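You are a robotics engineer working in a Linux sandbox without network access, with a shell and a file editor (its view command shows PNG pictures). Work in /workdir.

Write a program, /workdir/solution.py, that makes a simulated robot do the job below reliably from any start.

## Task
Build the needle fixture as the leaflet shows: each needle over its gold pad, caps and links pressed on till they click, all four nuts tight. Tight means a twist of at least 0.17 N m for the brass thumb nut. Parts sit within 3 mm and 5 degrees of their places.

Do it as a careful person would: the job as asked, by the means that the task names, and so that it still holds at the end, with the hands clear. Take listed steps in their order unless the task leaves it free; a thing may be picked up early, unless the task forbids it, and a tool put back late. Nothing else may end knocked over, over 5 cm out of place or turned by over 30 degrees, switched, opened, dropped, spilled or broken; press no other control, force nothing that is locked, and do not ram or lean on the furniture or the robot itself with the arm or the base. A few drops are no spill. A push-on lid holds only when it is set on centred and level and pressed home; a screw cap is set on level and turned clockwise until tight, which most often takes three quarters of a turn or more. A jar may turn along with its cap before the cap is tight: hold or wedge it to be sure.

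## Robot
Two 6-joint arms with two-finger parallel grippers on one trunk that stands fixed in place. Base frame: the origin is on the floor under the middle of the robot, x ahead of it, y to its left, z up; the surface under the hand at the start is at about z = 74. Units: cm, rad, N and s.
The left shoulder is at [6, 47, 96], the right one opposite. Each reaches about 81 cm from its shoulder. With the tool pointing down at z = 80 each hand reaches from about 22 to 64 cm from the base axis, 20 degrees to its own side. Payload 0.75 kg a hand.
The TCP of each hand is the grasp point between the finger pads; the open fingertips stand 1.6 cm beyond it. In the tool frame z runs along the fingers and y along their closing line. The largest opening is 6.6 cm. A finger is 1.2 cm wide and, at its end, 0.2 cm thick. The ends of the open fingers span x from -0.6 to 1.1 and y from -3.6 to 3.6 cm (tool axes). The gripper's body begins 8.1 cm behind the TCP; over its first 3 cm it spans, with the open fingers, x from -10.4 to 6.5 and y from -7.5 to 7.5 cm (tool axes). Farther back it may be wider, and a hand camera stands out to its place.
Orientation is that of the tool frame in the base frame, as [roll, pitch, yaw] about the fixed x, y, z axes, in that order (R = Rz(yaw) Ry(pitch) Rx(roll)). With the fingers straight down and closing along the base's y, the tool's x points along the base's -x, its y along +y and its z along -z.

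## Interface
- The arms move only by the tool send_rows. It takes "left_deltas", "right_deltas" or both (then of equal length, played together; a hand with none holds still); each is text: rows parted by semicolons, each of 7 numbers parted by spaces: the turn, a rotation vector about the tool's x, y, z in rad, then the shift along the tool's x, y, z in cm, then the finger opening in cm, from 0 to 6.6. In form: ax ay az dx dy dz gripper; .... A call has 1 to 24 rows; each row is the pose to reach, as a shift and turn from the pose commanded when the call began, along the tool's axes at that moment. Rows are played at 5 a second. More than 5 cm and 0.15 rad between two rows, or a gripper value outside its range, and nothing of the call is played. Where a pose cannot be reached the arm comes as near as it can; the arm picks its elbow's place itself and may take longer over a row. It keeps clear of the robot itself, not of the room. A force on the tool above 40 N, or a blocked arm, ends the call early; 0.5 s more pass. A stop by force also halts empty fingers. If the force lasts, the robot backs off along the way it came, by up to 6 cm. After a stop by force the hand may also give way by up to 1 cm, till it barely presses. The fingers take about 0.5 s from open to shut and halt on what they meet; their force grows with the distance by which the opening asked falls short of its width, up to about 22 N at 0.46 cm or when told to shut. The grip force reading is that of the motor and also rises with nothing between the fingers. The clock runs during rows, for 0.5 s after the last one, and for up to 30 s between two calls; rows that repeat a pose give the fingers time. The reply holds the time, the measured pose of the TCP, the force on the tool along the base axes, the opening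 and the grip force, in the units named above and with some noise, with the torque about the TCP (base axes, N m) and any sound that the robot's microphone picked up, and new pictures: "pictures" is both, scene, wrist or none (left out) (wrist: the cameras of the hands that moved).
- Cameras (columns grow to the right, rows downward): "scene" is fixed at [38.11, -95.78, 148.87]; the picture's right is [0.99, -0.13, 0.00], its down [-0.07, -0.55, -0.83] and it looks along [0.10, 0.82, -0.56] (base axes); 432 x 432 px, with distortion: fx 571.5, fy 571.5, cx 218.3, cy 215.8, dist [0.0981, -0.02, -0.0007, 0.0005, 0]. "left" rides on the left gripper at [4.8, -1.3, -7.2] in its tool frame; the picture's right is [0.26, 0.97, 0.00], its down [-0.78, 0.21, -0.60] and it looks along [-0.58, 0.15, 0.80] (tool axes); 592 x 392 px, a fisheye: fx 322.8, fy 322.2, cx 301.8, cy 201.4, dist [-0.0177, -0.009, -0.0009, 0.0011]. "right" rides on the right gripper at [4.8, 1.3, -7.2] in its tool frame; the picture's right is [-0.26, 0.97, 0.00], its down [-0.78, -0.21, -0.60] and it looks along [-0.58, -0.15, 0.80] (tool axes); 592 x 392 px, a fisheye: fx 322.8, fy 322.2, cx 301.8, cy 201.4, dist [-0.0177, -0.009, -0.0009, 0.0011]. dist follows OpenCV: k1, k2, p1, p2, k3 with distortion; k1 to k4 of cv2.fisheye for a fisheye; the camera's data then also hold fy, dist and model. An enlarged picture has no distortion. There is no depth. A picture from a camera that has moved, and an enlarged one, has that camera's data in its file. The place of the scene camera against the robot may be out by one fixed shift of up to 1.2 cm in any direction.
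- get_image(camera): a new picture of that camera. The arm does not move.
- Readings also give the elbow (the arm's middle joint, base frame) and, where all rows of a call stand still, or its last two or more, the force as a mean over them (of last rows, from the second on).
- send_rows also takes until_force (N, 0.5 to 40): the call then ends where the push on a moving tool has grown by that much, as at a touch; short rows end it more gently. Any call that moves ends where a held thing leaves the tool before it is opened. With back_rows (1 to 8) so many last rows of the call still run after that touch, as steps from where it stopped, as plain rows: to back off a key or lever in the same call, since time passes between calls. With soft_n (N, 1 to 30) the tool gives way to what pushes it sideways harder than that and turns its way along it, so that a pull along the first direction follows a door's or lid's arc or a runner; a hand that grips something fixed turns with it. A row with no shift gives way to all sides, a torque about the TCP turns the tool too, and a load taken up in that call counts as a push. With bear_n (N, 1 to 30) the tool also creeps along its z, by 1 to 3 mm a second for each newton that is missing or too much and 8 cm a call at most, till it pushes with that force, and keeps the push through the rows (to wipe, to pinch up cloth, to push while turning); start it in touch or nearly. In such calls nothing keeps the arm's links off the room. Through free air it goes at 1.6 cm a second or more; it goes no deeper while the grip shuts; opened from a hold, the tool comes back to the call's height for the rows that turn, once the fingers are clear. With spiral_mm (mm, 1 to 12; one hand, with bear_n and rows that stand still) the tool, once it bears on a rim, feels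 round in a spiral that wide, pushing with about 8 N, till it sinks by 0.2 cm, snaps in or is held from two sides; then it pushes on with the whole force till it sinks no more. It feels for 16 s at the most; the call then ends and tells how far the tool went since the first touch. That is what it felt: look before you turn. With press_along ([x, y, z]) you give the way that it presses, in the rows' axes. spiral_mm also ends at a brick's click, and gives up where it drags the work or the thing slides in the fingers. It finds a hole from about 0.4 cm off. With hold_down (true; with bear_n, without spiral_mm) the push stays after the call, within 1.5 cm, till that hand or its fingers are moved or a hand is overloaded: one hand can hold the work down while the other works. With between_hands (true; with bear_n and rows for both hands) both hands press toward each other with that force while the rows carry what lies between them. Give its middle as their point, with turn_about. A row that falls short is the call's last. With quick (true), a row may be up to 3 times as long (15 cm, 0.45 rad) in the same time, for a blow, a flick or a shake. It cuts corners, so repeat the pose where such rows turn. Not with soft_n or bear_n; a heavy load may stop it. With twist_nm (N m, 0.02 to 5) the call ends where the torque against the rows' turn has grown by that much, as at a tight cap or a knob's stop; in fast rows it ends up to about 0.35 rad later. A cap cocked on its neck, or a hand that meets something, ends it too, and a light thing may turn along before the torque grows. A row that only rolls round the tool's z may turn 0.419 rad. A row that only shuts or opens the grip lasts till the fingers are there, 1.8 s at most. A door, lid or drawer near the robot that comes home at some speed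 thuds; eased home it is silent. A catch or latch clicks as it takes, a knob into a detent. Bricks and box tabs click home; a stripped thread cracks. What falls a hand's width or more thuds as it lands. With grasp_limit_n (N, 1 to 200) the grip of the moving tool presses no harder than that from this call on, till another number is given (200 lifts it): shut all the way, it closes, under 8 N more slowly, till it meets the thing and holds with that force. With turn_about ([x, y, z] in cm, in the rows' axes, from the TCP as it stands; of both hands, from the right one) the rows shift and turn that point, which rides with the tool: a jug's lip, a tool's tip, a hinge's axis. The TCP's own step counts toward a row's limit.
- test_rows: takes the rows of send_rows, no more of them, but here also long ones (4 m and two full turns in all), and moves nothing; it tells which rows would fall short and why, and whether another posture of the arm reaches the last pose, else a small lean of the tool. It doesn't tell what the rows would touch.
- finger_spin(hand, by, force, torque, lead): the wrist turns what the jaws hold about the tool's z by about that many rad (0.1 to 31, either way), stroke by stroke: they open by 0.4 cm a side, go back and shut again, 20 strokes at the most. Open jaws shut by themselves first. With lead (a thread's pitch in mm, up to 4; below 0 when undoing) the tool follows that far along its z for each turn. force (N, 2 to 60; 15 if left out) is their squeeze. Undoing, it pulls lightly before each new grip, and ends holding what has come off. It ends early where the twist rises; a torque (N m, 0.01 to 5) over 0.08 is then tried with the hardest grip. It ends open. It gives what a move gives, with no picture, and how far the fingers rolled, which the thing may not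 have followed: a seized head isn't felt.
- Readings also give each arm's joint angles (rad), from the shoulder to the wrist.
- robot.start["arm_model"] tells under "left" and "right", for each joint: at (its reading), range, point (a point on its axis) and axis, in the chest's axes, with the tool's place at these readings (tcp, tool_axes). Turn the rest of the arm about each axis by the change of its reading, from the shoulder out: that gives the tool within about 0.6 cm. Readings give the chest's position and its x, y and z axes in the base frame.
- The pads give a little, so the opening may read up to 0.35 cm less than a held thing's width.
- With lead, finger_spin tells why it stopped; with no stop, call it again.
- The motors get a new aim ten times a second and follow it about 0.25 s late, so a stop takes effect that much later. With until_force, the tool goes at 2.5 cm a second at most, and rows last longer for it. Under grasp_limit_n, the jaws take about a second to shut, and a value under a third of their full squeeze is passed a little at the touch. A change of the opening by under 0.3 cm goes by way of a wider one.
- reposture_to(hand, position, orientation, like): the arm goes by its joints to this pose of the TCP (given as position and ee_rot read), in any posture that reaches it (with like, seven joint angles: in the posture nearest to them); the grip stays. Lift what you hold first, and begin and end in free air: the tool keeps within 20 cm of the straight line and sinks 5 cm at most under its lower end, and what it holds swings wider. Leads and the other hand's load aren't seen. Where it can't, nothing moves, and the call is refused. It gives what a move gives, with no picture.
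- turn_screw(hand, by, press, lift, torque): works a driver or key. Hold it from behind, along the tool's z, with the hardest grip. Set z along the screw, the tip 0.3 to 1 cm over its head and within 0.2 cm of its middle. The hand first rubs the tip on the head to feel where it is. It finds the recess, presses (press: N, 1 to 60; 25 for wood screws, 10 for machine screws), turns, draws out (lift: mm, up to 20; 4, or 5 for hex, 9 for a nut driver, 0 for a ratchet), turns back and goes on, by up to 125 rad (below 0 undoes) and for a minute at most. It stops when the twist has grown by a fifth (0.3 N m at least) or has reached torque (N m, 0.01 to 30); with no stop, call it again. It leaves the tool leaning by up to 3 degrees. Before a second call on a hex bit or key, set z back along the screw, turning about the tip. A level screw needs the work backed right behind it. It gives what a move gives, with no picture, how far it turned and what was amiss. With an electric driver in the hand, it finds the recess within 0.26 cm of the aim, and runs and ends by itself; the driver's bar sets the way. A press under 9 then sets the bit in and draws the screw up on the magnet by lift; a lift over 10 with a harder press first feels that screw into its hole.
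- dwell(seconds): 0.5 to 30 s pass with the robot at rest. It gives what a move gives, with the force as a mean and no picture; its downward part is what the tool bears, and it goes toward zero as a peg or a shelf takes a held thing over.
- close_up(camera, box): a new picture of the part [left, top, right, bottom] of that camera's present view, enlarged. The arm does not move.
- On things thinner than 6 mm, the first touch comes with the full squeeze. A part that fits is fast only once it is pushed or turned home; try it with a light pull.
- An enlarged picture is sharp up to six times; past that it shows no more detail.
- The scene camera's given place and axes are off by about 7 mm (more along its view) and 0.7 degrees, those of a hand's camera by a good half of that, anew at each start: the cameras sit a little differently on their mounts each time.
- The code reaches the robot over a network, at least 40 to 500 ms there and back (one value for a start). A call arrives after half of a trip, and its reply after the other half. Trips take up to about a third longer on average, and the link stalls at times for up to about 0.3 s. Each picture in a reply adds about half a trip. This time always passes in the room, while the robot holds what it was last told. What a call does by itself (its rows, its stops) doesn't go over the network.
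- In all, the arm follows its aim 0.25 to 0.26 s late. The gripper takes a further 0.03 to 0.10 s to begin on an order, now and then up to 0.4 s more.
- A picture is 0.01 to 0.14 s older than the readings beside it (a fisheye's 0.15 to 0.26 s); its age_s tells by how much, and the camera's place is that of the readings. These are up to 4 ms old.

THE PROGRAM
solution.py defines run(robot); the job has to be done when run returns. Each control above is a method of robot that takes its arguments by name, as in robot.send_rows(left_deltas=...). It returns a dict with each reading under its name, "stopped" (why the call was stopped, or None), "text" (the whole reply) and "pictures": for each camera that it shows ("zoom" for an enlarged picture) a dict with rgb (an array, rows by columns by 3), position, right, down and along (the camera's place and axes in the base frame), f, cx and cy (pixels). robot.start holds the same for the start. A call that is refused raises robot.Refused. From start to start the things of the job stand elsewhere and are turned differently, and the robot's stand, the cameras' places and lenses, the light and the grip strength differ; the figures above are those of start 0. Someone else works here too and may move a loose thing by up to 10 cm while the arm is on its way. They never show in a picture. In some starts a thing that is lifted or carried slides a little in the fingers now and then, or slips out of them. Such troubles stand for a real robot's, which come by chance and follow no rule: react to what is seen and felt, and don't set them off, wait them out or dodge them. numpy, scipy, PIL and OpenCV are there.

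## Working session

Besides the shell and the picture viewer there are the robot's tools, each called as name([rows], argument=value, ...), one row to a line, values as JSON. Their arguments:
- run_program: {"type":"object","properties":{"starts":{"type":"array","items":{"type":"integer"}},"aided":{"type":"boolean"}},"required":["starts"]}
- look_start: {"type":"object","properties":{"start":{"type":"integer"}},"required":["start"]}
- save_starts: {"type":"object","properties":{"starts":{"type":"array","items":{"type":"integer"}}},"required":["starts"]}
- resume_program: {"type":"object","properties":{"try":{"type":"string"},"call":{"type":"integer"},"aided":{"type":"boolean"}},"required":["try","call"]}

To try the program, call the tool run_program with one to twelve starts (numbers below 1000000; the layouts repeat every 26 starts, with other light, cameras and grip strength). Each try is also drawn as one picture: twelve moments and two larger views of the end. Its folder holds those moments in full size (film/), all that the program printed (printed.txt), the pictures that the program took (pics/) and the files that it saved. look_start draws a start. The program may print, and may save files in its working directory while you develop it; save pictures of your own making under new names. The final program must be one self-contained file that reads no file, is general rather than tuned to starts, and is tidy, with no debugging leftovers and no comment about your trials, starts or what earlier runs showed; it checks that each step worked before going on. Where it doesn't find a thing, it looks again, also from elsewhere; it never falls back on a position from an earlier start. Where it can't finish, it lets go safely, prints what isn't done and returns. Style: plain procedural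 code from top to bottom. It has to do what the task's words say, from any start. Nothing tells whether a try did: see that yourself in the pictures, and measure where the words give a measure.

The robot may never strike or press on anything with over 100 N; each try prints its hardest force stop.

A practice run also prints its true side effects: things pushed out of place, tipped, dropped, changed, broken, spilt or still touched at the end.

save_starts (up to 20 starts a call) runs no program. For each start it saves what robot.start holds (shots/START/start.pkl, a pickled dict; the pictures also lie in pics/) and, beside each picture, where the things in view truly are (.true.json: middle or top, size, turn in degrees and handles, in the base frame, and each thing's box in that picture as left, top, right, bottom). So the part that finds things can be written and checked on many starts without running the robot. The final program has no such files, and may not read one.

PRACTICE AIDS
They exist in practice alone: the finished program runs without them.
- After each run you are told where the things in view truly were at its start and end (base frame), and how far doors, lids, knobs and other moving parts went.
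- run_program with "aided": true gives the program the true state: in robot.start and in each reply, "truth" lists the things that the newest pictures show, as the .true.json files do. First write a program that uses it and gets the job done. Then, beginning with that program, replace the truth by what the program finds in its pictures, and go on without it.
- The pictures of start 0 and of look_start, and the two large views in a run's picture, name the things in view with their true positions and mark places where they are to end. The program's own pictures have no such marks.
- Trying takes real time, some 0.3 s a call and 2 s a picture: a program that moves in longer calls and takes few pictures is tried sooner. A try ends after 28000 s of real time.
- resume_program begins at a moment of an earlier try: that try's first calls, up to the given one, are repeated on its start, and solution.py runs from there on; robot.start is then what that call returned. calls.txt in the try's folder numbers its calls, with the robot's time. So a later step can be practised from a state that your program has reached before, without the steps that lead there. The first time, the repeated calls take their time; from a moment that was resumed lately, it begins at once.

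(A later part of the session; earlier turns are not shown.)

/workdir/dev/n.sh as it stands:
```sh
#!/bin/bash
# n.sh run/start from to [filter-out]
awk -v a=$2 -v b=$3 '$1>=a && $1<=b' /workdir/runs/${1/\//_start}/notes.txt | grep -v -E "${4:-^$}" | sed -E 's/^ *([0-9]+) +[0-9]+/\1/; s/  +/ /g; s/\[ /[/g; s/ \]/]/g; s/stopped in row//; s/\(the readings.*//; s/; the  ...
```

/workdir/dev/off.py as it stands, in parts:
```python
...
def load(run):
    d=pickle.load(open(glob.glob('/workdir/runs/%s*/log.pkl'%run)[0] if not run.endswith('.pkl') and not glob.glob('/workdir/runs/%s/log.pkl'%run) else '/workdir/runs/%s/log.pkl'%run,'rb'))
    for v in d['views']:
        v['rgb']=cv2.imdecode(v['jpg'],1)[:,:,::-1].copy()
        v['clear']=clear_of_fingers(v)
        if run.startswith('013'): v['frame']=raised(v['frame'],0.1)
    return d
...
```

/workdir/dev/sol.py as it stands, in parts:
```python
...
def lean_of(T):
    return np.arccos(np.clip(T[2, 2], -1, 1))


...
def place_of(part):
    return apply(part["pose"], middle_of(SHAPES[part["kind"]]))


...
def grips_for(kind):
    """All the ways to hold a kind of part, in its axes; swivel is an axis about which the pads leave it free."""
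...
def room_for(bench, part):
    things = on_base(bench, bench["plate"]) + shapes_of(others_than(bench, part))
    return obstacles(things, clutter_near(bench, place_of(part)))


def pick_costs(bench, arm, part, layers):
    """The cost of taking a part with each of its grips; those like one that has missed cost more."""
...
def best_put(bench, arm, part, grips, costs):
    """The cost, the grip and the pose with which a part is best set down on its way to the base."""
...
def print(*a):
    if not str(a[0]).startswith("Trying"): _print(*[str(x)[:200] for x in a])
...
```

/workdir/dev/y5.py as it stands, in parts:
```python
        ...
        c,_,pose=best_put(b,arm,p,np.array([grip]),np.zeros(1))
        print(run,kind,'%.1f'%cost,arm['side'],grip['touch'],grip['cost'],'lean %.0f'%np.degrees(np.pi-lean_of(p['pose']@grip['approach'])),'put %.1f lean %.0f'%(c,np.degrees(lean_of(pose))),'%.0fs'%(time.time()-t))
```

```bash
cd /workdir; cat src/60_plan.py src/80_drag.py
```

```text
# ---------------------------------------------------------------- choosing grips and places

@cache
def grips_for(kind):
    """All the ways to hold a kind of part, in its axes; swivel is an axis about which the pads leave it free."""
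    grips = []
    for touch, (across, past), (wide, high), turns, most, rolls, skews, cost in GRIPS[kind.split()[-1]]:
        leans = np.arange(-int(most / 0.15), int(most / 0.15) + 1) * 0.15
        for turn, lean, roll, (tilt, twist, shift), spare in product(turns, leans, rolls, skews, (1.6, 0.8)):
            side, hand = frame(touch, rot([roll, 0, 0])), hand_frame((0, 0, 0), turn, lean) @ frame((across, 0, past))
            width = wide * abs(np.cos(roll)) + high * abs(np.sin(roll))
            span = width + 0.6 * abs(tilt) + 2.0 * abs(twist)
            extra = 0.8 * (spare < 1) + 5 * (abs(lean) > 0.46 and cost < 5) + np.abs([tilt, twist, shift]) @ [20, 26, 4]
            approach = side @ frame(R=rot([tilt * np.cos(turn), tilt * np.sin(turn), twist])) @ hand @ frame((0, shift, 0))
            grips.append((side @ hand, approach, touch, (0, 0, "arm" in kind and width > 1.5),
                          width, span, min(OPEN, span + spare + 2 * abs(shift)), 0.45 - 0.5 * abs(tilt), cost + extra))
    return np.array(grips, dtype=[("frame", float, (4, 4)), ("approach", float, (4, 4)), ("touch", float, 3), ("swivel", float, 3)]
                    + [(name, float) for name in ("width", "span", "opening", "give", "cost")])


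def off_table(tips, grips):
    """The fingertips' frames raised so that the open fingers clear the table, and the cost of so shallow a grip."""
    drop = 0.5 * np.abs(tips[..., 2, 0]) + (grips["opening"] / 2 + 0.18) * np.abs(tips[..., 2, 1])
    lift = np.maximum(0, TABLE + 0.12 + drop - tips[..., 2, 3])
    tips = tips.copy()
    tips[..., 2, 3] += lift
    return tips, np.where(lift < grips["give"], 3 * lift, np.inf)


@cache
def hand_points():
    """Points on the fingers and then on the body, and how each moves along y with the width held and with the opening."""
    (low, high), upper = np.array(FINGER_HULLS[0]).reshape(2, 4, 3), np.array(FINGER_HULLS[1]).reshape(2, 4, 3)
    finger = np.concatenate([low + t * (high[[0, 2, 1, 3]] - low) for t in (0, 0.15, 0.3, 0.5, 0.75, 1)]
                            + [upper.mean(axis=0)[[0, 2, 1, 3]]])
    outer = np.tile([0, 0, 0.5, 0.5], 7)
    still = np.zeros(len(HAND_BODY))
    return (np.r_[finger, finger * [1, -1, 1], HAND_BODY], np.r_[0.5 - outer, outer - 0.5, still], np.r_[outer, -outer, still])


def hand_costs(arm, tips, grips, layers):
    """How awkward each of some fingertip frames is: leaning, near the joints' stops or near things; inf if it won't do."""
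    shape = tips.shape[:-2]
    tips, grips = tips.reshape(-1, 4, 4), np.broadcast_to(grips, shape).ravel()
    costs = np.full(len(tips), np.inf)
    rows = np.nonzero(tips[:, 2, 2] < -0.6)[0]
    margin = margin_of(arm, rough_joints(arm, tips[rows]))
    rows, margin = rows[margin > 0], margin[margin > 0]
    points, by_width, by_opening = hand_points()
    fingers, body = slice(-len(HAND_BODY)), slice(-len(HAND_BODY), None)
    for first in range(0, len(rows), 2000):
        some, slack = rows[first:first + 2000], margin[first:first + 2000]
        local = np.tile(points, (len(some), 1, 1))
        local[..., 1] += grips["width"][some, None] * by_width + grips["opening"][some, None] * by_opening
        world = local @ tips[some, :3, :3].transpose(0, 2, 1) + tips[some, None, :3, 3]
        tops = layers[cells_of(world)]
        tops[:, body, 0] = tops[:, body, 2].clip(1.0)
        depth = (tops - (world[..., 2:] - TABLE)).clip(0)
        hazard = depth[:, body, 3] / LEVELS[-1]
        cost = (depth.max(axis=1).clip(0, 0.5)[:, 1:3] @ [4, 1.2] + 3 * np.tanh(depth[:, fingers, 3].sum(axis=1) / 12)
                + 55 * hazard.max(axis=1) + hazard.sum(axis=1)
                + 5 * (1 + tips[some, 2, 2]) + 6 * np.maximum(0, 0.2 - slack) + 500 * np.maximum(0, 0.03 - slack))
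        costs[some] = np.where(depth[..., 0].max(axis=1) > 0.1, np.inf, cost)
    return costs.reshape(shape)


def clutter_near(bench, point):
    """The clutter's heights; what a part at point lies on or beside can't be high."""
    near = np.linalg.norm(map_points(0)[..., :2] - point[:2], axis=2) < 3.5
    return np.where(near, bench["clutter"].clip(0, 2.0), bench["clutter"])


def room_for(bench, part):
    things = on_base(bench, bench["plate"]) + shapes_of(others_than(bench, part))
    return obstacles(things, clutter_near(bench, place_of(part)))


def pick_costs(bench, arm, part, layers):
    """The cost of taking a part with each of its grips; those like one that has missed cost more."""
    grips = grips_for(part["kind"])
    tips, shallow = off_table(part["pose"] @ grips["approach"], grips)
    costs = hand_costs(arm, tips, grips, layers) + grips["cost"] + shallow
    for tip in bench["missed"]:
        costs += 5 * np.exp(-((tips - tip)[:, :3] ** 2 @ [3, 3, 3, 0.5]).sum(axis=1))
    return costs


def turns_of(kind):
    period = SHAPES[kind]["period"] or np.pi / 12
    return np.array([frame(R=rot_z(turn)) for turn in np.arange(0, 2 * np.pi - 1e-3, period)])


def site_costs(bench, arm, step, grips, plate):
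    """The cost of fitting a part, held with each of the grips, at each of the turns at which it fits."""
    kind, goal, _ = step
    tips = (plate @ flat_frame(*goal) @ turns_of(kind))[:, None] @ grips["frame"]
    costs = hand_costs(arm, tips, grips, obstacles(on_base(bench, plate), bench["clutter"])) + 8 * (1 + tips[..., 2, 2])
    roll = -arm["sign"] * rough_joints(arm, tips)[..., 5]
    return costs + (3 * np.maximum(0, roll + 0.3) if kind == "nut" else 0.1 * np.abs(roll))


def fitting_costs(bench, arm, step, plate):
    """The same for all the grips of a part, at the best turn."""
    grips = grips_for(step[0])
    costs = np.full(len(grips), np.inf)
    costs[grips["cost"] < 5] = site_costs(bench, arm, step, grips[grips["cost"] < 5], plate).min(axis=0)
    return costs


def direct_way(bench, part, step):
    """The cost, the arm and the grip with which a part is best taken and fitted in one go; no grip if that is too awkward."""
    layers, ways, easiest = room_for(bench, part), [], np.inf
    for arm in bench["arms"]:
        costs = pick_costs(bench, arm, part, layers)
        easiest = min(easiest, costs.min())
        costs += fitting_costs(bench, arm, step, bench["plate"])
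        ways.append((costs.min(), arm, grips_for(part["kind"])[costs.argmin()]))
    cost, arm, grip = min(ways, key=lambda way: way[0])
    return cost, arm, grip if cost < max(11, easiest + 5) else None


def free_places(bench, arm, part, rest):
    """Random poses in which a part could be set down, and how cramped each is."""
    shape = SHAPES[part["kind"]]
    used = heights(on_base(bench, bench["plate"]) + shapes_of(others_than(bench, part))) > 0
    room = cv2.distanceTransform((bench["free"] & ~used & ~bench["reserved"]).astype(np.uint8), cv2.DIST_L2, 5) * CELL
    reach = np.linalg.norm(map_points(0)[..., :2] - arm["points"][1, :2], axis=2)
    spots = map_points(0)[(room > 1.0) & (reach < 70) & (map_points(0)[..., 0] < bench["first plate"][0, 3] + 9)]
    if not len(spots):
        return np.zeros((0, 4, 4)), np.zeros(0)
    poses = np.tile(np.eye(4), (8000, 1, 1))
    poses[:, :3, 3] = RANDOM.choice(spots, len(poses))
    poses[:, :3, :3] = Rotation.from_rotvec(RANDOM.uniform(-np.pi, np.pi, (len(poses), 1)) * [0, 0, 1]).as_matrix()
    poses = poses @ resting(shape, rest)
    body = body_of(shape, 1.2)
    gaps = room[cells_of(body @ poses[:, :3, :3].transpose(0, 2, 1) + poses[:, None, :3, 3])].min(axis=1)
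    chosen = np.nonzero(gaps > 0.7)[0][:700]
    return poses[chosen], 1.5 * np.maximum(0, 2.0 - gaps[chosen])


def fewer(costs, count):
    """The indices of some of the cheapest of the finite costs, chosen with a little chance."""
    order = np.argsort(costs + RANDOM.uniform(0, 2.5, len(costs)))[:count]
    return order[np.isfinite(costs[order])]


def onward_costs(bench, step, poses, layers, upright):
    """The cost of going on from each pose: of fitting the part from there, or else of standing it up."""
    grips = grips_for(step[0])
    site = apply(bench["planned plate"], step[1][:3])
    worker = nearest_arm(bench, site)
    costs = 25 + 0.5 * np.abs(np.linalg.norm(poses[:, :2, 3] - worker["points"][1, :2], axis=1) - 45)
    for arm in bench["arms"]:
        after = fitting_costs(bench, arm, step, bench["planned plate"]) if upright else np.where(
            grips["frame"][:, 2, 2] < -0.65, 8.0, np.inf)
        down = np.min(poses[:1, 2, :3] @ grips["frame"][:, :3, 2].T, axis=0) < -0.6
        some = fewer(np.where(down, after + grips["cost"], np.inf), 50)
        if len(some):
            tips, shallow = off_table(poses[:, None] @ grips["approach"][some], grips[some])
            then = hand_costs(arm, tips, grips[some], layers) + shallow + (after + grips["cost"])[some]
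            costs = np.minimum(costs, then.min(axis=1))
    return costs


def tipping(tips):
    """Whether one finger lies so far over the other that it tips a part over as the hand draws away."""
    return np.abs(tips[..., 2, 1]) > 0.72


def drawn_aside(tips):
    """The fingertips' frames drawn level toward the lower finger's side."""
    aside = tips.copy()
    aside[..., :2, 3] -= 5 * tips[..., :2, 1] * tips[..., 2:3, 1]
    return aside


def ways_down(kind):
    """The rests in which a part may be let go, each with the rest that it is then tipped into and a cost."""
    upright = SHAPES[kind]["rests"][0]
    ways = [(upright, upright, 0), ((np.pi, 0, 0), (np.pi, 0, 0), 80)]
    for side in (-1, 1):
        lying, aslant = (side * QUARTER, 0.07 * ("arm" in kind), 0), (side * 0.35, 0, 0)
        ways.append((lying, lying, 40))
        if "arm" in kind:
            ways += [((side * 0.7, -0.1, 0), upright, 8), ((side * 2.27, 0.07, 0), lying, 48)]
        if kind == "cap":
            ways.append((aslant, aslant, 8))
    return sorted(ways, key=lambda way: way[2])


def best_put(bench, arm, part, grips, costs):
    """The cost, the grip and the pose with which a part is best set down on its way to the base."""
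    shape, step = SHAPES[part["kind"]], next(step for step in STEPS[len(bench["fitted"]):] + STEPS if step[0] == part["kind"])
    layers = obstacles(on_base(bench, bench["plate"]) + shapes_of(others_than(bench, part)), bench["clutter"])
    strict = layers.copy()
    strict[..., 0] = np.maximum(layers[..., 2], widened((bench["clutter"] + 1.5) * ~bench["free"], 1.2) - 0.4)
    best = (np.inf, None, None)
    for rest, outcome, extra in ways_down(part["kind"]):
        tips = resting(shape, rest) @ grips["frame"]
        suited = tipping(tips) & (grips["touch"][:, 0] < 3) if rest != outcome else ~tipping(tips)
        some = fewer(np.where((tips[:, 2, 2] < -0.6) & suited, costs, np.inf), 20)
        if not len(some) or costs[some].min() + extra > best[0] - 3:
            continue
        poses, cramped = free_places(bench, arm, part, rest)
        tips = poses[:, None] @ grips["frame"][some]
        totals = hand_costs(arm, tips, grips[some], layers if rest == outcome else strict) + costs[some] + cramped[:, None]
        if rest != outcome:
            totals += hand_costs(arm, drawn_aside(tips), grips[some], strict) + cramped[:, None]
        able = np.isfinite(totals).any(axis=1)
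        if able.any():
            poses, totals = poses[able], totals[able]
            ends = poses @ inv(resting(shape, rest)) @ resting(shape, outcome)
            far = np.linalg.norm(poses[:, :2, 3] - place_of(part)[:2], axis=1)
            totals += (onward_costs(bench, step, ends, layers, extra < 20) + extra + 0.02 * far)[:, None]
            i, j = np.unravel_index(totals.argmin(), totals.shape)
            best = min(best, (totals[i, j], grips[some[j]], poses[i]), key=lambda way: way[0])
    return best


def relay_way(bench, part):
    """The cost, the arm and the grip with which a part is best taken to a better place, if need be with a tight squeeze."""
    layers, ways = room_for(bench, part), []
    for _ in range(3):
        for arm in bench["arms"]:
            cost, grip, _ = best_put(bench, arm, part, grips_for(part["kind"]), pick_costs(bench, arm, part, layers))
            ways.append((cost, arm, grip))
        if any(grip is not None for _, _, grip in ways):
            break
        layers[..., 0] = -widened(-layers[..., 0], CELL)
    return min(ways, key=lambda way: way[0])


# ---------------------------------------------------------------- bringing the base into reach

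def upright_reach(arm, toward):
    """How far from its shoulder the arm can turn a nut."""
    heading, radii = heading_to(arm, toward), np.arange(45, 65, 0.1)
    tips = np.tile(hand_frame((0, 0, PLATE_TOP + 4.3), heading), (len(radii), 1, 1))
    tips[:, :2, 3] = arm["points"][1, :2] + radii[:, None] * [np.cos(heading), np.sin(heading)]
    return radii[margin_of(arm, rough_joints(arm, tips)) > 0.06].max()


def out_of_reach(bench, plate):
    """By how much the worst of the base's places lies beyond the better arm's reach."""
    places = apply(plate, [(*at, 0) for at in STUDS + PINS + SOCKETS])[:, :2]
    return np.min([np.linalg.norm(places - arm["points"][1, :2], axis=1) - arm["reach"] for arm in bench["arms"]], axis=0).max()


def fits_from_afar(bench):
    """Whether the next part is one of the two wide ones, and a leaning hand can lay it on the base as that stands."""
    step = STEPS[len(bench["fitted"])]
    return step[0] in WIDE and any(fitting_costs(bench, arm, step, bench["plate"]).min() < 7 for arm in bench["arms"])


def dragged(plate, handle, shift):
    """The base's frame once a point of it is drawn on by a small shift; the rest trails behind."""
    at = apply(plate, handle)
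    lever = (at - plate[:3, 3]) / np.linalg.norm(handle)
    return frame(at + shift, rot_z(np.cross(lever, shift)[2] / 18)) @ frame(-at) @ plate


def swept_by(plates):
    swept = np.zeros(MAP_SIZE, np.uint8)
    for plate in plates:
        cv2.fillConvexPoly(swept, np.transpose(cells_of(plate_corners(plate))[::-1]).astype(np.int32), 1)
    return swept > 0


def handle_for(bench, arm):
    """The frame and the grips of the corner socket on the arm's side, or of the link once that covers it."""
    for part in bench["fitted"]:
        if "link" in part["kind"] and part["goal"][1, 3] * arm["sign"] > 0:
            return part["goal"], grips_for(part["kind"])
    return flat_frame(*SOCKETS[0 if arm["sign"] > 0 else -1], 0), grips_for("socket")


def room_round(bench, handle, parts):
    """The obstacles round a handle, without the handle itself."""
    base = {"solids": [solid for solid in BASE["solids"] if solid[:2] != tuple(handle[:2, 3])]}
    fitted = on_base(dict(bench, fitted=[part for part in bench["fitted"] if part["goal"] is not handle]), bench["plate"])[1:]
    return obstacles([(base, bench["plate"])] + fitted + shapes_of(parts), bench["clutter"])


def pull_costs(arm, handle, grips, plates, layers):
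    """For each grip its cost, least with a finger behind the handle, and through how many of the frames it can pull."""
    tips = np.tile(plates[0] @ handle @ grips["frame"], (len(plates), 1, 1, 1))
    shifts = ((np.array(plates) - plates[0]) @ handle)[:, :3, 3]
    tips[..., :3, 3] += shifts[:, None]
    counts = np.cumprod(margin_of(arm, rough_joints(arm, tips)) > 0.03, axis=0).sum(axis=0)
    across = 1 - np.abs(tips[0, :, :3, 1] @ shifts[1])
    costs = hand_costs(arm, tips[0], grips, layers) + grips["cost"] + 5 * across + 2 * (counts < len(plates))
    return np.where(counts >= min(6, len(plates)), costs, np.inf), counts


def plan_drag(bench):
    """The best straight pull on a corner of the base: its cost, the arm and the base's frames on the way."""
    passable = bench["free"].astype(np.uint8)
    passable[max(0, bench["front edge"] - int(3.0 / CELL)):bench["front edge"]] = 1
    room = cv2.distanceTransform(passable, cv2.DIST_L2, 5) * CELL
    footprints = [heights(shapes_of([part])) > 0 for part in bench["parts"]]
    ways = [(np.inf, None, None)]
    for arm in bench["arms"]:
        handle, grips = handle_for(bench, arm)
        layers = room_round(bench, handle, [])
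        for angle in np.radians(np.arange(-10, 100, 4)):
            plates, way = [bench["plate"]], np.array([-np.cos(angle), arm["sign"] * np.sin(angle), 0])
            while len(plates) < 36 and out_of_reach(bench, plates[-1]) > -1.2:
                plates.append(dragged(plates[-1], handle[:3, 3], way))
            effort = pull_costs(arm, handle, grips, plates, layers)[0].min()
            while out_of_reach(bench, plates[-1]) < -0.3:
                fresh = swept_by(plates) & ~swept_by(plates[:1])
                near = widened(fresh, 1.0) > 0
                turn = abs(yaw_of(inv(bench["first plate"]) @ plates[-1]))
                cost = (effort + 0.15 * len(plates) + 4 * max(0.0, 1.2 + out_of_reach(bench, plates[-1]))
                        + 40 * max(0.0, turn - 0.35) + sum((near & footprint).any() for footprint in footprints)
                        + 5 * max(0.0, 1.5 - room[fresh].min()) + 3 * CELL ** 2 * (room[fresh] == 0).sum())
                ways.append((cost, arm, plates))
                plates = plates[:-1]
    return min(ways, key=lambda way: way[0])


def find_base(robot, bench, arm, guess):
    """Finds the base anew, near guess first."""
    TAG[0] = "base"  #D
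    call_on(robot, bench, arm)
    if not any(locate_base(robot, bench, arm, guess + shift) for shift in ([0, 0, 0], [0, -15, 0], [0, 15, 0])):
        raise LookupError("the base is not to be found")
    bench.update({"planned plate": bench["plate"], "base lost": False})


def bring_base(robot, bench):
    """Clears one part out of the base's way or, once the way is clear, draws the base into reach."""
    cost, arm, plates = plan_drag(bench)
    if not np.isfinite(cost):
        raise LookupError("the base can't be brought into reach")
    bench["planned plate"], bench["reserved"] = plates[-1], widened(swept_by(plates), 1.0) > 0
    in_way = [part for part in bench["parts"] if (bench["reserved"] & (heights(shapes_of([part])) > 0)).any()]
    note("drag plan %.1f" % cost, arm["side"], len(plates), plates[-1][:2, 3].round(1), "%.0f" % np.degrees(yaw_of(plates[-1])), [part["kind"] for part in in_way])  #D
    if in_way:
        relay(robot, bench, max(in_way, key=lambda part: radius_of(SHAPES[part["kind"]])))
        return
    TAG[0] = "drag"  #D
    handle, grips = handle_for(bench, arm)
    costs, counts = pull_costs(arm, handle, grips, plates, room_round(bench, handle, bench["parts"]))
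    if not np.isfinite(costs.min()):
        corner = (plates[0] @ handle)[:3, 3]
        relay(robot, bench, min(bench["parts"], key=lambda part: np.linalg.norm(place_of(part) - corner)))
        return
    grip, plates = grips[costs.argmin()], plates[:counts[costs.argmin()]]
    note("  pull", len(plates), "cost %.1f" % costs.min(), "lean %.0f" % np.degrees(np.pi - lean_of(grip["frame"])), "along %.2f" % abs((plates[0] @ handle @ grip["frame"])[:3, 1] @ ((plates[1] - plates[0]) @ handle)[:3, 3]))  #D
    call_on(robot, bench, arm)
    move_over(robot, arm, vantage(arm, plates[0] @ handle @ grip["frame"], 8.0, 0.0), OPEN)
    _, seen = sight_base(robot, bench, arm, apply(plates[0], handle[:3, 3] * [0.6, 0.7, 0]))
    if np.linalg.norm(((seen - plates[0]) @ handle)[:3, 3]) > 1.5:
        return
    if not close_on(robot, arm, bench["plate"] @ handle @ grip["frame"], grip):
        raise RuntimeError("the fingers didn't get hold of the base")
    end = shifted(true_tip(arm), ((plates[-1] - plates[0]) @ handle)[:3, 3] - [0, 0, 0.3])
    bench["base lost"] = True
    try:
        glide(robot, arm, shifted(blend(true_tip(arm), end, 0.1), [0, 0, -0.25]), 0.7)
        for lag in (0.0, 1.0):
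            glide(robot, arm, shifted(end, lag * miss_of(arm, end) * [1, 1, 0]), 0.7)
            note("  dragged", miss_of(arm, end).round(2), st(arm))  #D
        glide(robot, arm, true_tip(arm))
    finally:
        bench["plate"] = shifted(plates[-1], -miss_of(arm, end) * [1, 1, 0])
        bench["reserved"] = np.zeros(MAP_SIZE, bool)
        let_go(robot, arm, grip["opening"])
    find_base(robot, bench, arm, bench["plate"][:3, 3])
    calibrate(robot, bench, arm, True, 3)
    note("base at", bench["plate"][:2, 3].round(1), "%.0f" % np.degrees(yaw_of(bench["plate"])), "out %.1f" % out_of_reach(bench, bench["plate"]))  #D
```

View /workdir/runs/025_start39/film.png

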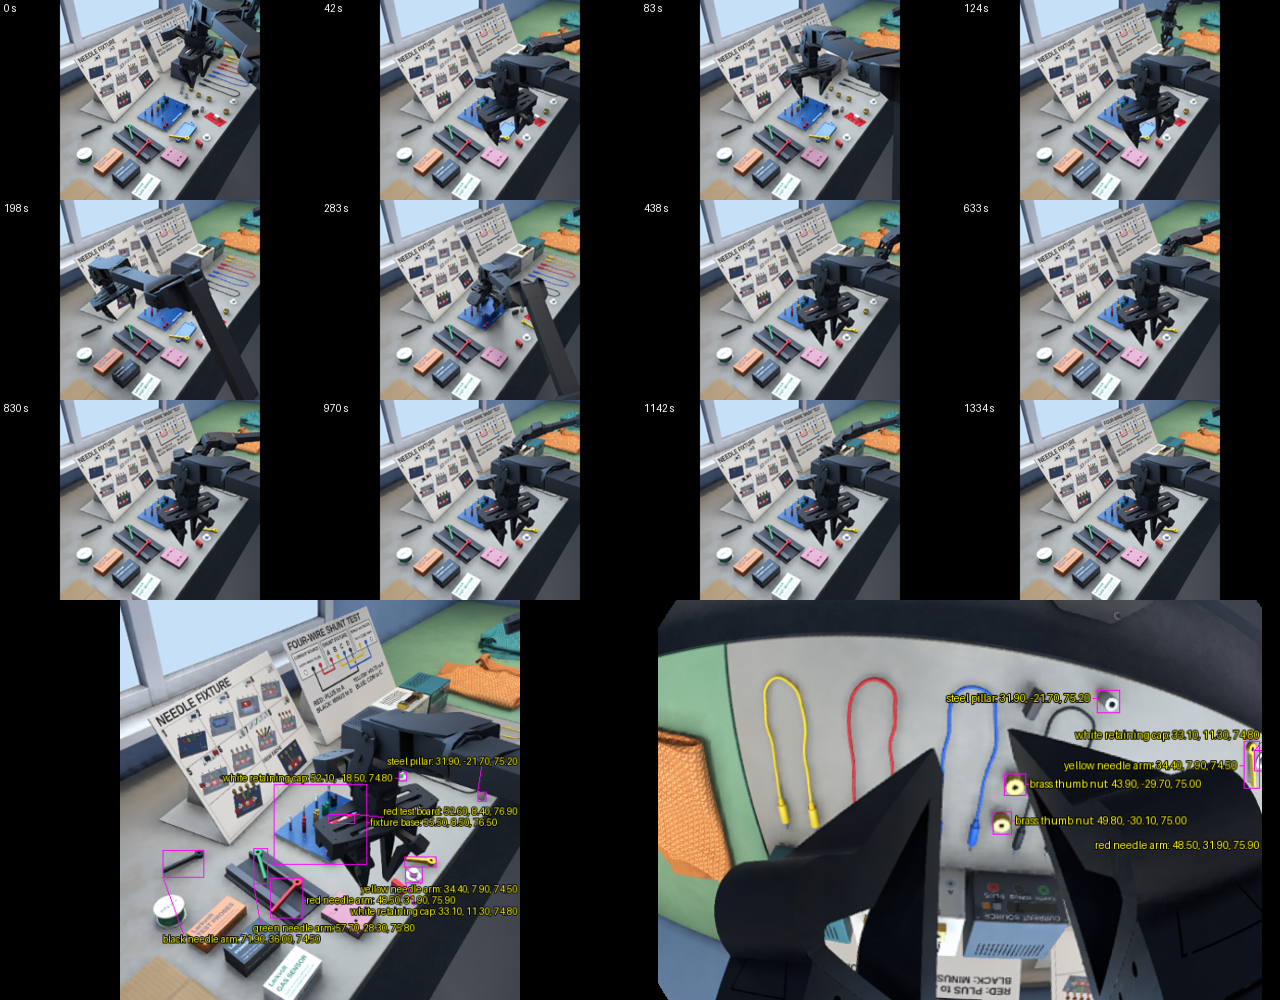

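```bash
cd /workdir/dev; cat y11.py; python3 y11.py 025/39 335 346 | cut -c1-220; cat hook.py
```

```text
from off import *
import zlib
run,a,b=sys.argv[1],int(sys.argv[2]),int(sys.argv[3])
d=pickle.load(open('/workdir/runs/%s/log.pkl'%run.replace('/','_start'),'rb'))
for s in d['sent']:
    if a<=s['call']<=b: print(s['call'],s['side'],s['tip'][:3,3].round(2),'z',s['tip'][:3,2].round(2),'w %.2f'%s['w'],'q-cmd',((s['q']-s['cmd'])*1000).round(0),'q5 %.2f'%s['q'][5],s['F'].round(2),(s['stopped'] or '')[:50])
for t in d['truth'] or []: 
    if len(sys.argv)>4: print(t['name'],np.round(t['centre'],1),t.get('size'))
336 right [ 57.7  -14.18  82.52] z [ 0.01  0.74 -0.67] w 6.60 q-cmd [  0. -20.  -5.  -3.   5.  32.] q5 0.64 [-8.3  -3.5  18.5  -2.29 -0.78 -1.36] 
338 right [ 58.56 -13.68  82.42] z [ 0.03  0.75 -0.66] w 6.60 q-cmd [-19. -28. -16.  -6.   5.  27.] q5 0.64 [-20.1   -9.7   25.6   -2.92  -1.18  -2.07] 
339 right [ 59.94 -12.81  82.52] z [ 0.07  0.75 -0.66] w 2.42 q-cmd [-62. -93.  19. -14.  18.  30.] q5 0.67 [ 3.1   0.    3.1  -0.48 -0.08 -0.31] stopped in row 10 (right hand): the force on the t
340 right [ 59.83 -12.76  83.7 ] z [ 0.07  0.75 -0.65] w 2.41 q-cmd [ -0.  37.  14.  11.  -2. -21.] q5 0.68 [ 9.2   3.4  -2.6  -0.03  0.03  0.09] 
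342 right [ 57.5  -14.29  82.49] z [ 0.01  0.74 -0.67] w 6.60 q-cmd [  1. -20.  -3.  -3.   5.  29.] q5 0.63 [-16.    -3.9   20.    -2.48  -0.96  -1.6 ] 
344 right [ 58.43 -13.77  82.38] z [ 0.03  0.74 -0.67] w 6.60 q-cmd [-20. -31.  -8.  -7.   4.  22.] q5 0.63 [-19.7   -6.6   24.8   -2.85  -1.25  -2.07] 
345 right [ 59.94 -12.8   82.51] z [ 0.08  0.75 -0.66] w 2.45 q-cmd [-62. -95.  23. -12.  11.  23.] q5 0.67 [ 2.7  -0.3   1.9  -0.17  0.06 -0.18] stopped in row 10 (right hand): the force on the t
346 right [ 59.82 -12.8   83.63] z [ 0.07  0.75 -0.66] w 2.41 q-cmd [  1.  36.  17.   5.  -5. -20.] q5 0.67 [12.8   4.2  -3.2  -0.05  0.07  0.16] 


import resource, pickle, time, traceback, copy
np.set_printoptions(precision=2, suppress=True, linewidth=250)
LOG = []
TAG = [""]
TIMES = {}
NOTES = []
BENCH = []
SPY = []
SNAP = {}
T0 = time.time()
class Spy:
    def __init__(self, robot):
        self._r = robot; self.start = robot.start; self.Refused = robot.Refused; self.last = robot.start; self.calls = 0
    def __getattr__(self, name):
        f = getattr(self._r, name)
        def g(**k):
            if time.time() - T0 > LIMIT[0]: raise TimeoutError("time")
            t = time.time(); r = f(**k); self.last = r; self.calls += 1
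            e = TIMES.setdefault(name, [0, 0.0]); e[0] += 1; e[1] += time.time() - t
            for l in r["text"].split("\n"):
                if l.startswith("heard"): note("   ", l)
            return r
        return g
LIMIT = [7000]
def note(*a):
    NOTES.append("%4d %4d " % (SPY[0].calls if SPY else 0, time.time() - T0) + " ".join(str(x) for x in a))
SENT = []
_send = send
def send(robot, arm, steps, grips, **o):
    aim = arm["aim"] @ step_frame(np.array(steps[-1], float)); r = _send(robot, arm, steps, grips, **o); s = arm["side"]
    SENT.append(dict(call=robot.calls, side=s, tag=TAG[0], q=arm["q"], cmd=read_joints(arm, aim, arm["q"]), tip=true_tip(arm), w=arm["width"], stopped=r,
                     F=np.r_[arm["reply"][s + "_contact_force"], arm["reply"][s + "_moment"]]))
    return r
_print = print
def print(*a):
    if not str(a[0]).startswith("Trying"): _print(*[str(x)[:200] for x in a])
_look = look
def look(robot, arm, *a, **k):
    view = _look(robot, arm, *a, **k)
    rec = {x: y for x, y in view.items() if x not in ("smooth", "rgb", "clear")}
    rec.update(jpg=cv2.imencode(".jpg", view["rgb"][:, :, ::-1], [cv2.IMWRITE_JPEG_QUALITY, 93])[1], side=arm["side"], tag=TAG[0], n=len(LOG),
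               truth=robot.last.get("truth"), call=robot.calls, held=copy.deepcopy(arm["held"]), plate=np.array(BENCH[0].get("plate", np.eye(4))))
    view["n"] = len(LOG)
    LOG.append(rec)
    return view
_look_down = look_down
def look_down(robot, arm, target, turn=0.0):
    view = _look_down(robot, arm, target, turn)
    if view is not None: LOG[-1]["target"] = target
    return view
NAME={'board nest':'nest','red test board':'board','steel pillar':'pillar','white retaining cap':'cap','brass thumb nut':'nut'}
def kind_of(n): return NAME.get(n,n.replace('needle ','').replace('supply ',''))
def truth_of(robot, kind):
    th = robot.last.get("truth") or []
    b = [t for t in th if t["name"] == "fixture base"]
    if not b: return ""
    P = inv(flat_frame(b[0]["centre"][0], b[0]["centre"][1], 75.1, np.radians(b[0]["yaw"] + 90)))
    out = [apply(P, t["centre"]).round(2) for t in th if kind_of(t["name"]) == kind]
    return "truth " + " ".join(str(c) for c in out if abs(c[0]) < 9 and abs(c[1]) < 11)
def st(arm):
    r = arm["reply"]; s = arm["side"]
    return "w %.2f F %s Mz %.2f %s" % (arm["width"], np.array(r[s + "_contact_force"]).round(0), r[s + "_moment"][2], (r["stopped"] or "")[:60])
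def plain(bench):
    return copy.deepcopy(dict(bench, arms=[{k: v for k, v in a.items() if k != "reply"} for a in bench["arms"]]))
import zlib
def checkpoint(bench):
    if SPY: SNAP[SPY[0].calls] = zlib.compress(pickle.dumps(plain(bench)), 3)
def snapshot(bench):
    SNAP["ready"] = plain(bench)
_run = run
def run(robot):
    robot = Spy(robot); SPY.append(robot)
    try:
        _run(robot)
    except Exception:
        note("CRASH", traceback.format_exc()); print("CRASH", traceback.format_exc()[-400:])
    print("troubles", sum("TROUBLE" in n for n in NOTES), "cpu", round(time.process_time()), "wall", round(time.time() - T0), "MB", resource.getrusage(0).ru_maxrss // 1024)
    open("notes.txt", "w").write("\n".join(NOTES) + "\n")
    pickle.dump(dict(views=LOG, bench=plain(BENCH[0]), snap=SNAP, sent=SENT, truth=robot.start.get("truth")), open("log.pkl", "wb"))
```

```bash
cd /workdir/dev; cat off.py; cat > z1.py <<'EOF'
from off import *
import zlib
run,call,kind=sys.argv[1],int(sys.argv[2]),sys.argv[3]
d=pickle.load(open('/workdir/runs/%s/log.pkl'%run.replace('/','_start'),'rb'))
c=max(k for k in d['snap'] if k!='ready' and k<=call)
b=pickle.loads(zlib.decompress(d['snap'][c]))
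for p in b['parts']:
    if p['kind']==kind and (lean_of(p['pose'])>0.3 or len(sys.argv)>4):
        print(c,place_of(p).round(1),p['pose'][:3,:3].round(2).tolist())
        L=room_for(b,p); G=grips_for(kind)
        for arm in b['arms']:
            k=pick_costs(b,arm,p,L); o=np.argsort(k)[:3]
            print(arm['side'],np.isfinite(k).sum(),[(round(k[i],1),round(np.degrees(np.pi-lean_of(p['pose']@G[i]['approach'])))) for i in o])
            t=time.time(); r=best_put(b,arm,p,G,k)
            if r[1] is not None: print('   put %.1f'%r[0],'lean %.0f'%np.degrees(np.pi-lean_of(p['pose']@r[1]['approach'])),r[2][:3,3].round(1),'rest %.0f'%np.degrees(lean_of(r[2])),'%.1fs'%(time.time()-t))
EOF
python3 z1.py 025/39 335 pillar; python3 z1.py 025/45 518 pillar; cat ../src/55_map.py; sed -n 1,80p ../src/50_shapes.py
```

```text
import sys, pickle, time, glob, json
sys.path.insert(0,'/workdir/dev')
import os
os.environ["OPENBLAS_NUM_THREADS"]="1"
from sol import *
from builtins import print
cv2.setNumThreads(1)
from vis import show, plot, scatter
np.set_printoptions(precision=3, suppress=True, linewidth=170)
def load(run):
    d=pickle.load(open(glob.glob('/workdir/runs/%s*/log.pkl'%run)[0] if not run.endswith('.pkl') and not glob.glob('/workdir/runs/%s/log.pkl'%run) else '/workdir/runs/%s/log.pkl'%run,'rb'))
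    for v in d['views']:
        v['rgb']=cv2.imdecode(v['jpg'],1)[:,:,::-1].copy()
        v['clear']=clear_of_fingers(v)
        if run.startswith('013'): v['frame']=raised(v['frame'],0.1)
    return d
def sm(v):
    if 'smooth' not in v: v['smooth']=cv2.GaussianBlur(v['rgb'].astype(np.float32),(0,0),0.8)
    return v
def dots_on(v,P,col=(255,0,255),im=None,r=1):
    im=v['rgb'].copy() if im is None else im
    for u in project(v,np.asarray(P)[:,:3]):
        if abs(u).max()<5000: cv2.circle(im,(int(u[0]*16),int(u[1]*16)),int(r*16),col,-1,cv2.LINE_AA,4)
    return im
def label(im,t):
    im=im.copy(); cv2.putText(im,str(t),(3,14),0,0.5,(0,0,0),3); cv2.putText(im,str(t),(3,14),0,0.5,(255,255,0),1); return im
335 [56.4 -8.2 74.8] [[0.0, 0.83, 0.56], [-0.0, 0.56, -0.83], [-1.0, 0.0, 0.0]]
right 43 [(np.float64(7.3), 20), (np.float64(7.4), 20), (np.float64(7.4), 20)]
left 0 [(np.float64(inf), 133), (np.float64(inf), 133), (np.float64(inf), 133)]


# ---------------------------------------------------------------- a map of the table

def map_points(z, step=1):
    x, y = np.mgrid[0:MAP_SIZE[0]:step, 0:MAP_SIZE[1]:step] * CELL + MAP_LOW[:, None, None]
    return np.dstack([x, y, np.full(x.shape, z)])


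def cells_of(points):
    cells = np.clip(np.round((points[..., :2] - MAP_LOW) / CELL).astype(int), 0, np.subtract(MAP_SIZE, 1))
    return cells[..., 0], cells[..., 1]


def widened(layer, distance):
    size = 2 * int(round(distance / CELL)) + 1
    return cv2.dilate(layer.astype(np.float32), cv2.getStructuringElement(cv2.MORPH_ELLIPSE, (size, size)))


def table_colour(views, plate):
    """The table's colour for one camera, taken from round the base."""
    corners = plate_corners(plate, 3.0, TABLE - PLATE_TOP)
    ring = np.concatenate([line(a, b, 0.5)[:, :3] for a, b in zip(corners, np.roll(corners, 1, axis=0))])
    colours = []
    for view in views:
        pixels = project(view, ring)
        colours.append(sample(view["rgb"], pixels[None])[0][shown(view, pixels)])
    colours = np.log(np.concatenate(colours) + 10.0)
    grey = np.ptp(colours, axis=1) < 0.2
    colours = colours[grey] if grey.sum() > 20 else colours
    return np.median(colours[colours[:, 1] >= np.percentile(colours[:, 1], 40)], axis=0)


def bare_table(view, colour):
    """The pixels that show the table: wide, smooth stretches of its colour."""
    level = np.log(softened(view, 0.7 + view["f"] / 900) + 10) - colour
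    slope = np.hypot(cv2.Sobel(level, -1, 1, 0), cv2.Sobel(level, -1, 0, 1)).max(axis=2) / 8 * view["f"] / 34
    bare = (np.ptp(level, axis=2) < 0.1) & (np.abs(level[..., 1] + 0.05) < 0.42) & (slope < 0.35) & (view["clear"] > 0.015)
    _, labels, stats, _ = cv2.connectedComponentsWithStats(bare.astype(np.uint8), connectivity=4)
    return (bare & (stats[labels, cv2.CC_STAT_AREA] > (0.2 * view["f"]) ** 2)).astype(np.uint8)


def note_heights(bench, view, colour):
    """Strikes from the map whatever the view looks through on its way to the bare table; gives the bare pixels."""
    bare = bare_table(view, colour)
    for level, z in zip(bench["solid"], LEVELS):
        points = map_points(TABLE + z, 2)[level]
        if len(points):
            pixels = np.clip(project(view, points), 0, np.subtract(bare.shape[::-1], 1)).astype(int)
            level[level] = bare[pixels[:, 1], pixels[:, 0]] == 0
    return bare


def note_table(bench, view, colour):
    """The same for a view from above, which also tells where the table is free."""
    pixels = project(view, map_points(TABLE).reshape(-1, 3)).reshape(MAP_SIZE + (2,))
    bench["free"] |= sample(note_heights(bench, view, colour), pixels) > 0


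def heights(things):
    """How high some shapes, each at its pose, stand over each cell of the table."""
    layer = np.zeros(MAP_SIZE, np.float32)
    for shape, pose in things:
        points = apply(pose, body_of(shape, 0.18))
        np.maximum.at(layer, cells_of(points), np.maximum(points[:, 2] - TABLE, 0.05))
    return layer


def shapes_of(parts):
    return [(SHAPES[part["kind"]], part["pose"]) for part in parts]


def on_base(bench, plate):
    """The base and what is fitted to it, were it at plate."""
    return [(BASE, plate)] + [(SHAPES[part["kind"]], plate @ part["goal"]) for part in bench["fitted"]]


def note_clutter(bench):
    """Notes where things that are no part of the job stand, and how high they may be."""
    bench["free"] |= widened(heights(on_base(bench, bench["plate"]) + shapes_of(bench["parts"])) > 0, 1.2) > 0
    _, labels, stats, _ = cv2.connectedComponentsWithStats((~bench["free"]).astype(np.uint8))
    bench["free"] |= stats[labels, cv2.CC_STAT_AREA] < 1.5 / CELL ** 2
    top = cv2.resize(np.cumprod(bench["solid"], axis=0).sum(axis=0).astype(np.float32), MAP_SIZE[::-1])
    bench["front edge"] = np.argmax(bench["free"].sum(axis=1) > 30 / CELL) + int(1.5 / CELL)
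    top[:bench["front edge"]] = 0
    bench["clutter"] = top * ~bench["free"]


def obstacles(things, clutter):
    """Height maps of what the hand must not touch, should keep off, had better keep off, and might touch."""
    layer = heights(things)
    layer[:int((OWN_STAND - MAP_LOW[0]) / CELL)] = 10
    layers = np.dstack([layer, widened(layer, 0.5), widened(layer, 1.2), cv2.GaussianBlur(widened(clutter, 0.5), (0, 0), 2)])
    return np.where(layers > 0, layers, [-0.4, -1, -1, -1]).astype(np.float32)


# ---------------------------------------------------------------- shapes

def circle(x, y, z, radius):
    angle = np.linspace(0, 2 * np.pi, int(np.clip(radius * 40, 4, 48)), endpoint=False)
    return np.c_[x + radius * np.cos(angle), y + radius * np.sin(angle), z + 0 * angle,
                 -np.sin(angle), np.cos(angle), 0 * angle]


def rectangle(x, y, z, half_x, half_y):
    corners = [(x + i * half_x, y + j * half_y, z) for i, j in ((1, 1), (-1, 1), (-1, -1), (1, -1), (1, 1))]
    return np.concatenate([line(a, b, 0.25, 0.1) for a, b in zip(corners, corners[1:])])


@cache
def outline(mark):
    return circle(*mark) if len(mark) == 4 else rectangle(*mark)


def solid_edges(solid, eye):
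    x, y, bottom, top, *size = solid
    if len(size) == 1:
        toward = np.arctan2(eye[1] - y, eye[0] - x)
        spread = np.arccos(min(1.0, size[0] / (np.hypot(eye[0] - x, eye[1] - y) + 1e-9)))
        posts = [(x + size[0] * np.cos(a), y + size[0] * np.sin(a)) for a in (toward + spread, toward - spread)]
    else:
        posts = [(x + i * size[0], y + j * size[1]) for i in (-1, 1) for j in (-1, 1)]
    side_on = np.hypot(eye[0] - x, eye[1] - y) / np.linalg.norm(eye - [x, y, top])
    edges = [line((*post, bottom), (*post, top), 0.15 / side_on, 0.1) for post in posts if (top - bottom) * side_on > 0.3]
    return np.concatenate(edges + [outline((x, y, z, *size)) for z in (top, bottom)])


def hidden(points, eye, solids, grow=-0.02):
    """Which points lie behind or in one of the solids, seen from eye."""
    way = eye - points
    way[np.abs(way) < 1e-9] = 1e-9
    out = np.zeros(len(points), bool)
    for x, y, bottom, top, *size in solids:
        at = points - [x, y, (bottom + top) / 2]
        half = np.array([size[0], size[-1], (top - bottom) / 2]) + grow
        ends = np.array([(-half - at) / way, (half - at) / way])
        enter, leave = ends.min(axis=0).max(axis=1), ends.max(axis=0).min(axis=1)
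        if len(size) == 1:
            a, b = (way[:, :2] ** 2).sum(axis=1), (way[:, :2] * at[:, :2]).sum(axis=1)
            root = np.sqrt(np.maximum(b * b - a * ((at[:, :2] ** 2).sum(axis=1) - half[0] ** 2), 0))
            enter, leave = np.maximum(enter, (-b - root) / a), np.minimum(leave, (-b + root) / a)
        out |= np.maximum(enter, 0) < leave
    return out


def edges_from(shape, pose, eye):
    """Points with directions on those edges of a shape at pose that can be seen from eye."""
    eye = apply(inv(pose), eye)
    edges = np.concatenate([solid_edges(solid, eye) for solid in shape["solids"]]
                           + [outline(mark) for mark in shape["marks"]])
    edges = edges[~hidden(edges[:, :3], eye, shape["solids"])]
    return np.c_[apply(pose, edges[:, :3]), edges[:, 3:] @ pose[:3, :3].T]


@cache
def filling(solid, share, spacing):
    """Points that fill the inner share of a solid."""
    x, y, bottom, top, *size = solid
    half = np.array([size[0], size[-1], (top - bottom) / 2]) * share
    points = np.stack(np.meshgrid(*[np.linspace(-h, h, int(2 * h / spacing) + 2) for h in half]), axis=3).reshape(-1, 3)
    if len(size) == 1:
        points[:, :2] *= np.minimum(1, half[0] / (np.linalg.norm(points[:, :2], axis=1, keepdims=True) + 1e-9))
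    return points + [x, y, (bottom + top) / 2]


def body_of(shape, spacing=0.4):
    return np.concatenate([filling(solid, 1.0, spacing) for solid in shape["solids"]])


def core_of(shape):
    """Points that show in the shape's own colour from any side."""
    bulky = [solid for solid in shape["solids"] if solid[-1] > 0.25]
    return np.concatenate([filling(solid, 0.7, 1.0) for solid in bulky])
```

```bash
cd /workdir/dev; W=170 ./n.sh 025/69 0 260 "settle|sink to|wiggled|dots|in hand|blotch|variants" | grep -v "^[0-9]* *\(fit\|cand\)" | awk 'NR<12 || /inspect|search|stock|doubt|TROUBLE|take|seen|shut|at grip|relay|direct/' | head -90
```

```text
19 calibrated right 7 [50.7 -17.1]
34 calibrated left 7 [50.7 -17.1]
89 inspect nest 0.58 -> 0.74 odds 0.75 [32.6 -38.6 74.6] lean 0
93 inspect cap 0.52 -> 0.79 odds 0.87 [33.8 -6. 74.9] lean 0
97 inspect pillar 0.36 -> 0.31 odds 0.31 [61.8 -11.8 74.8] lean 90
101 inspect pillar 0.42 -> 0.12 odds 0.12 [67.2 -32.5 75.2] lean 0
108 inspect red arm 0.86 -> 0.86 odds 0.86 [55.3 7.2 74.5] lean 9
115 inspect yellow arm 0.82 -> 0.89 odds 0.91 [38.1 -11.6 74.5] lean 10
119 inspect green arm 0.87 -> 0.89 odds 0.89 [56.2 -0.1 76.] lean 1
126 inspect black arm 0.42 -> 0.37 odds 0.37 [30.9 17.6 74.6] lean 98
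130 inspect black arm 0.35 -> 0.16 odds 0.16 [53.8 3.7 75.8] lean 95
137 inspect black arm 0.36 -> 0.35 odds 0.40 [66.2 -8.5 76.4] lean 68
137 stock nest:0.74 board:0.91 cap:0.79 cap:0.79 pillar:0.89 pillar:0.87 pillar:0.86 nut:0.82 nut:0.82 nut:0.75 nut:0.75 red_link:0.71 black_link:0.76 red_arm:0.86 yellow
137 search pillar 14
189 inspect pillar 0.64 -> 0.72 odds 0.77 [29. -10.6 75.2] lean 0
189 search black arm 14
241 inspect black arm 0.65 -> 0.58 odds 0.58 [66.8 -30.4 75.5] lean 121
241 direct nest 2.1
241 take nest right [32.6 -38.6 74.6] lean 17 x -2.4 w 5.66 span 5.66 cost 0.6
243 seen #124 0.83 [0.06 0. 0.] [-0. -0. 0.]
246 at grip [0.15 0.22 0.03]
247 shut 0.01 of 5.66
249 TROUBLE the fingers didn't get hold of the nest 
249 direct nest 3.0
249 take nest right [32.7 -38.6 74.6] lean 0 x 0.0 w 5.66 span 5.66 cost 0.0
252 seen #125 0.07 [1.97 -2.07 0.] [0. -0. 16.3]
252 TROUBLE the nest doesn't lie as it did 
252 search nest 2
```

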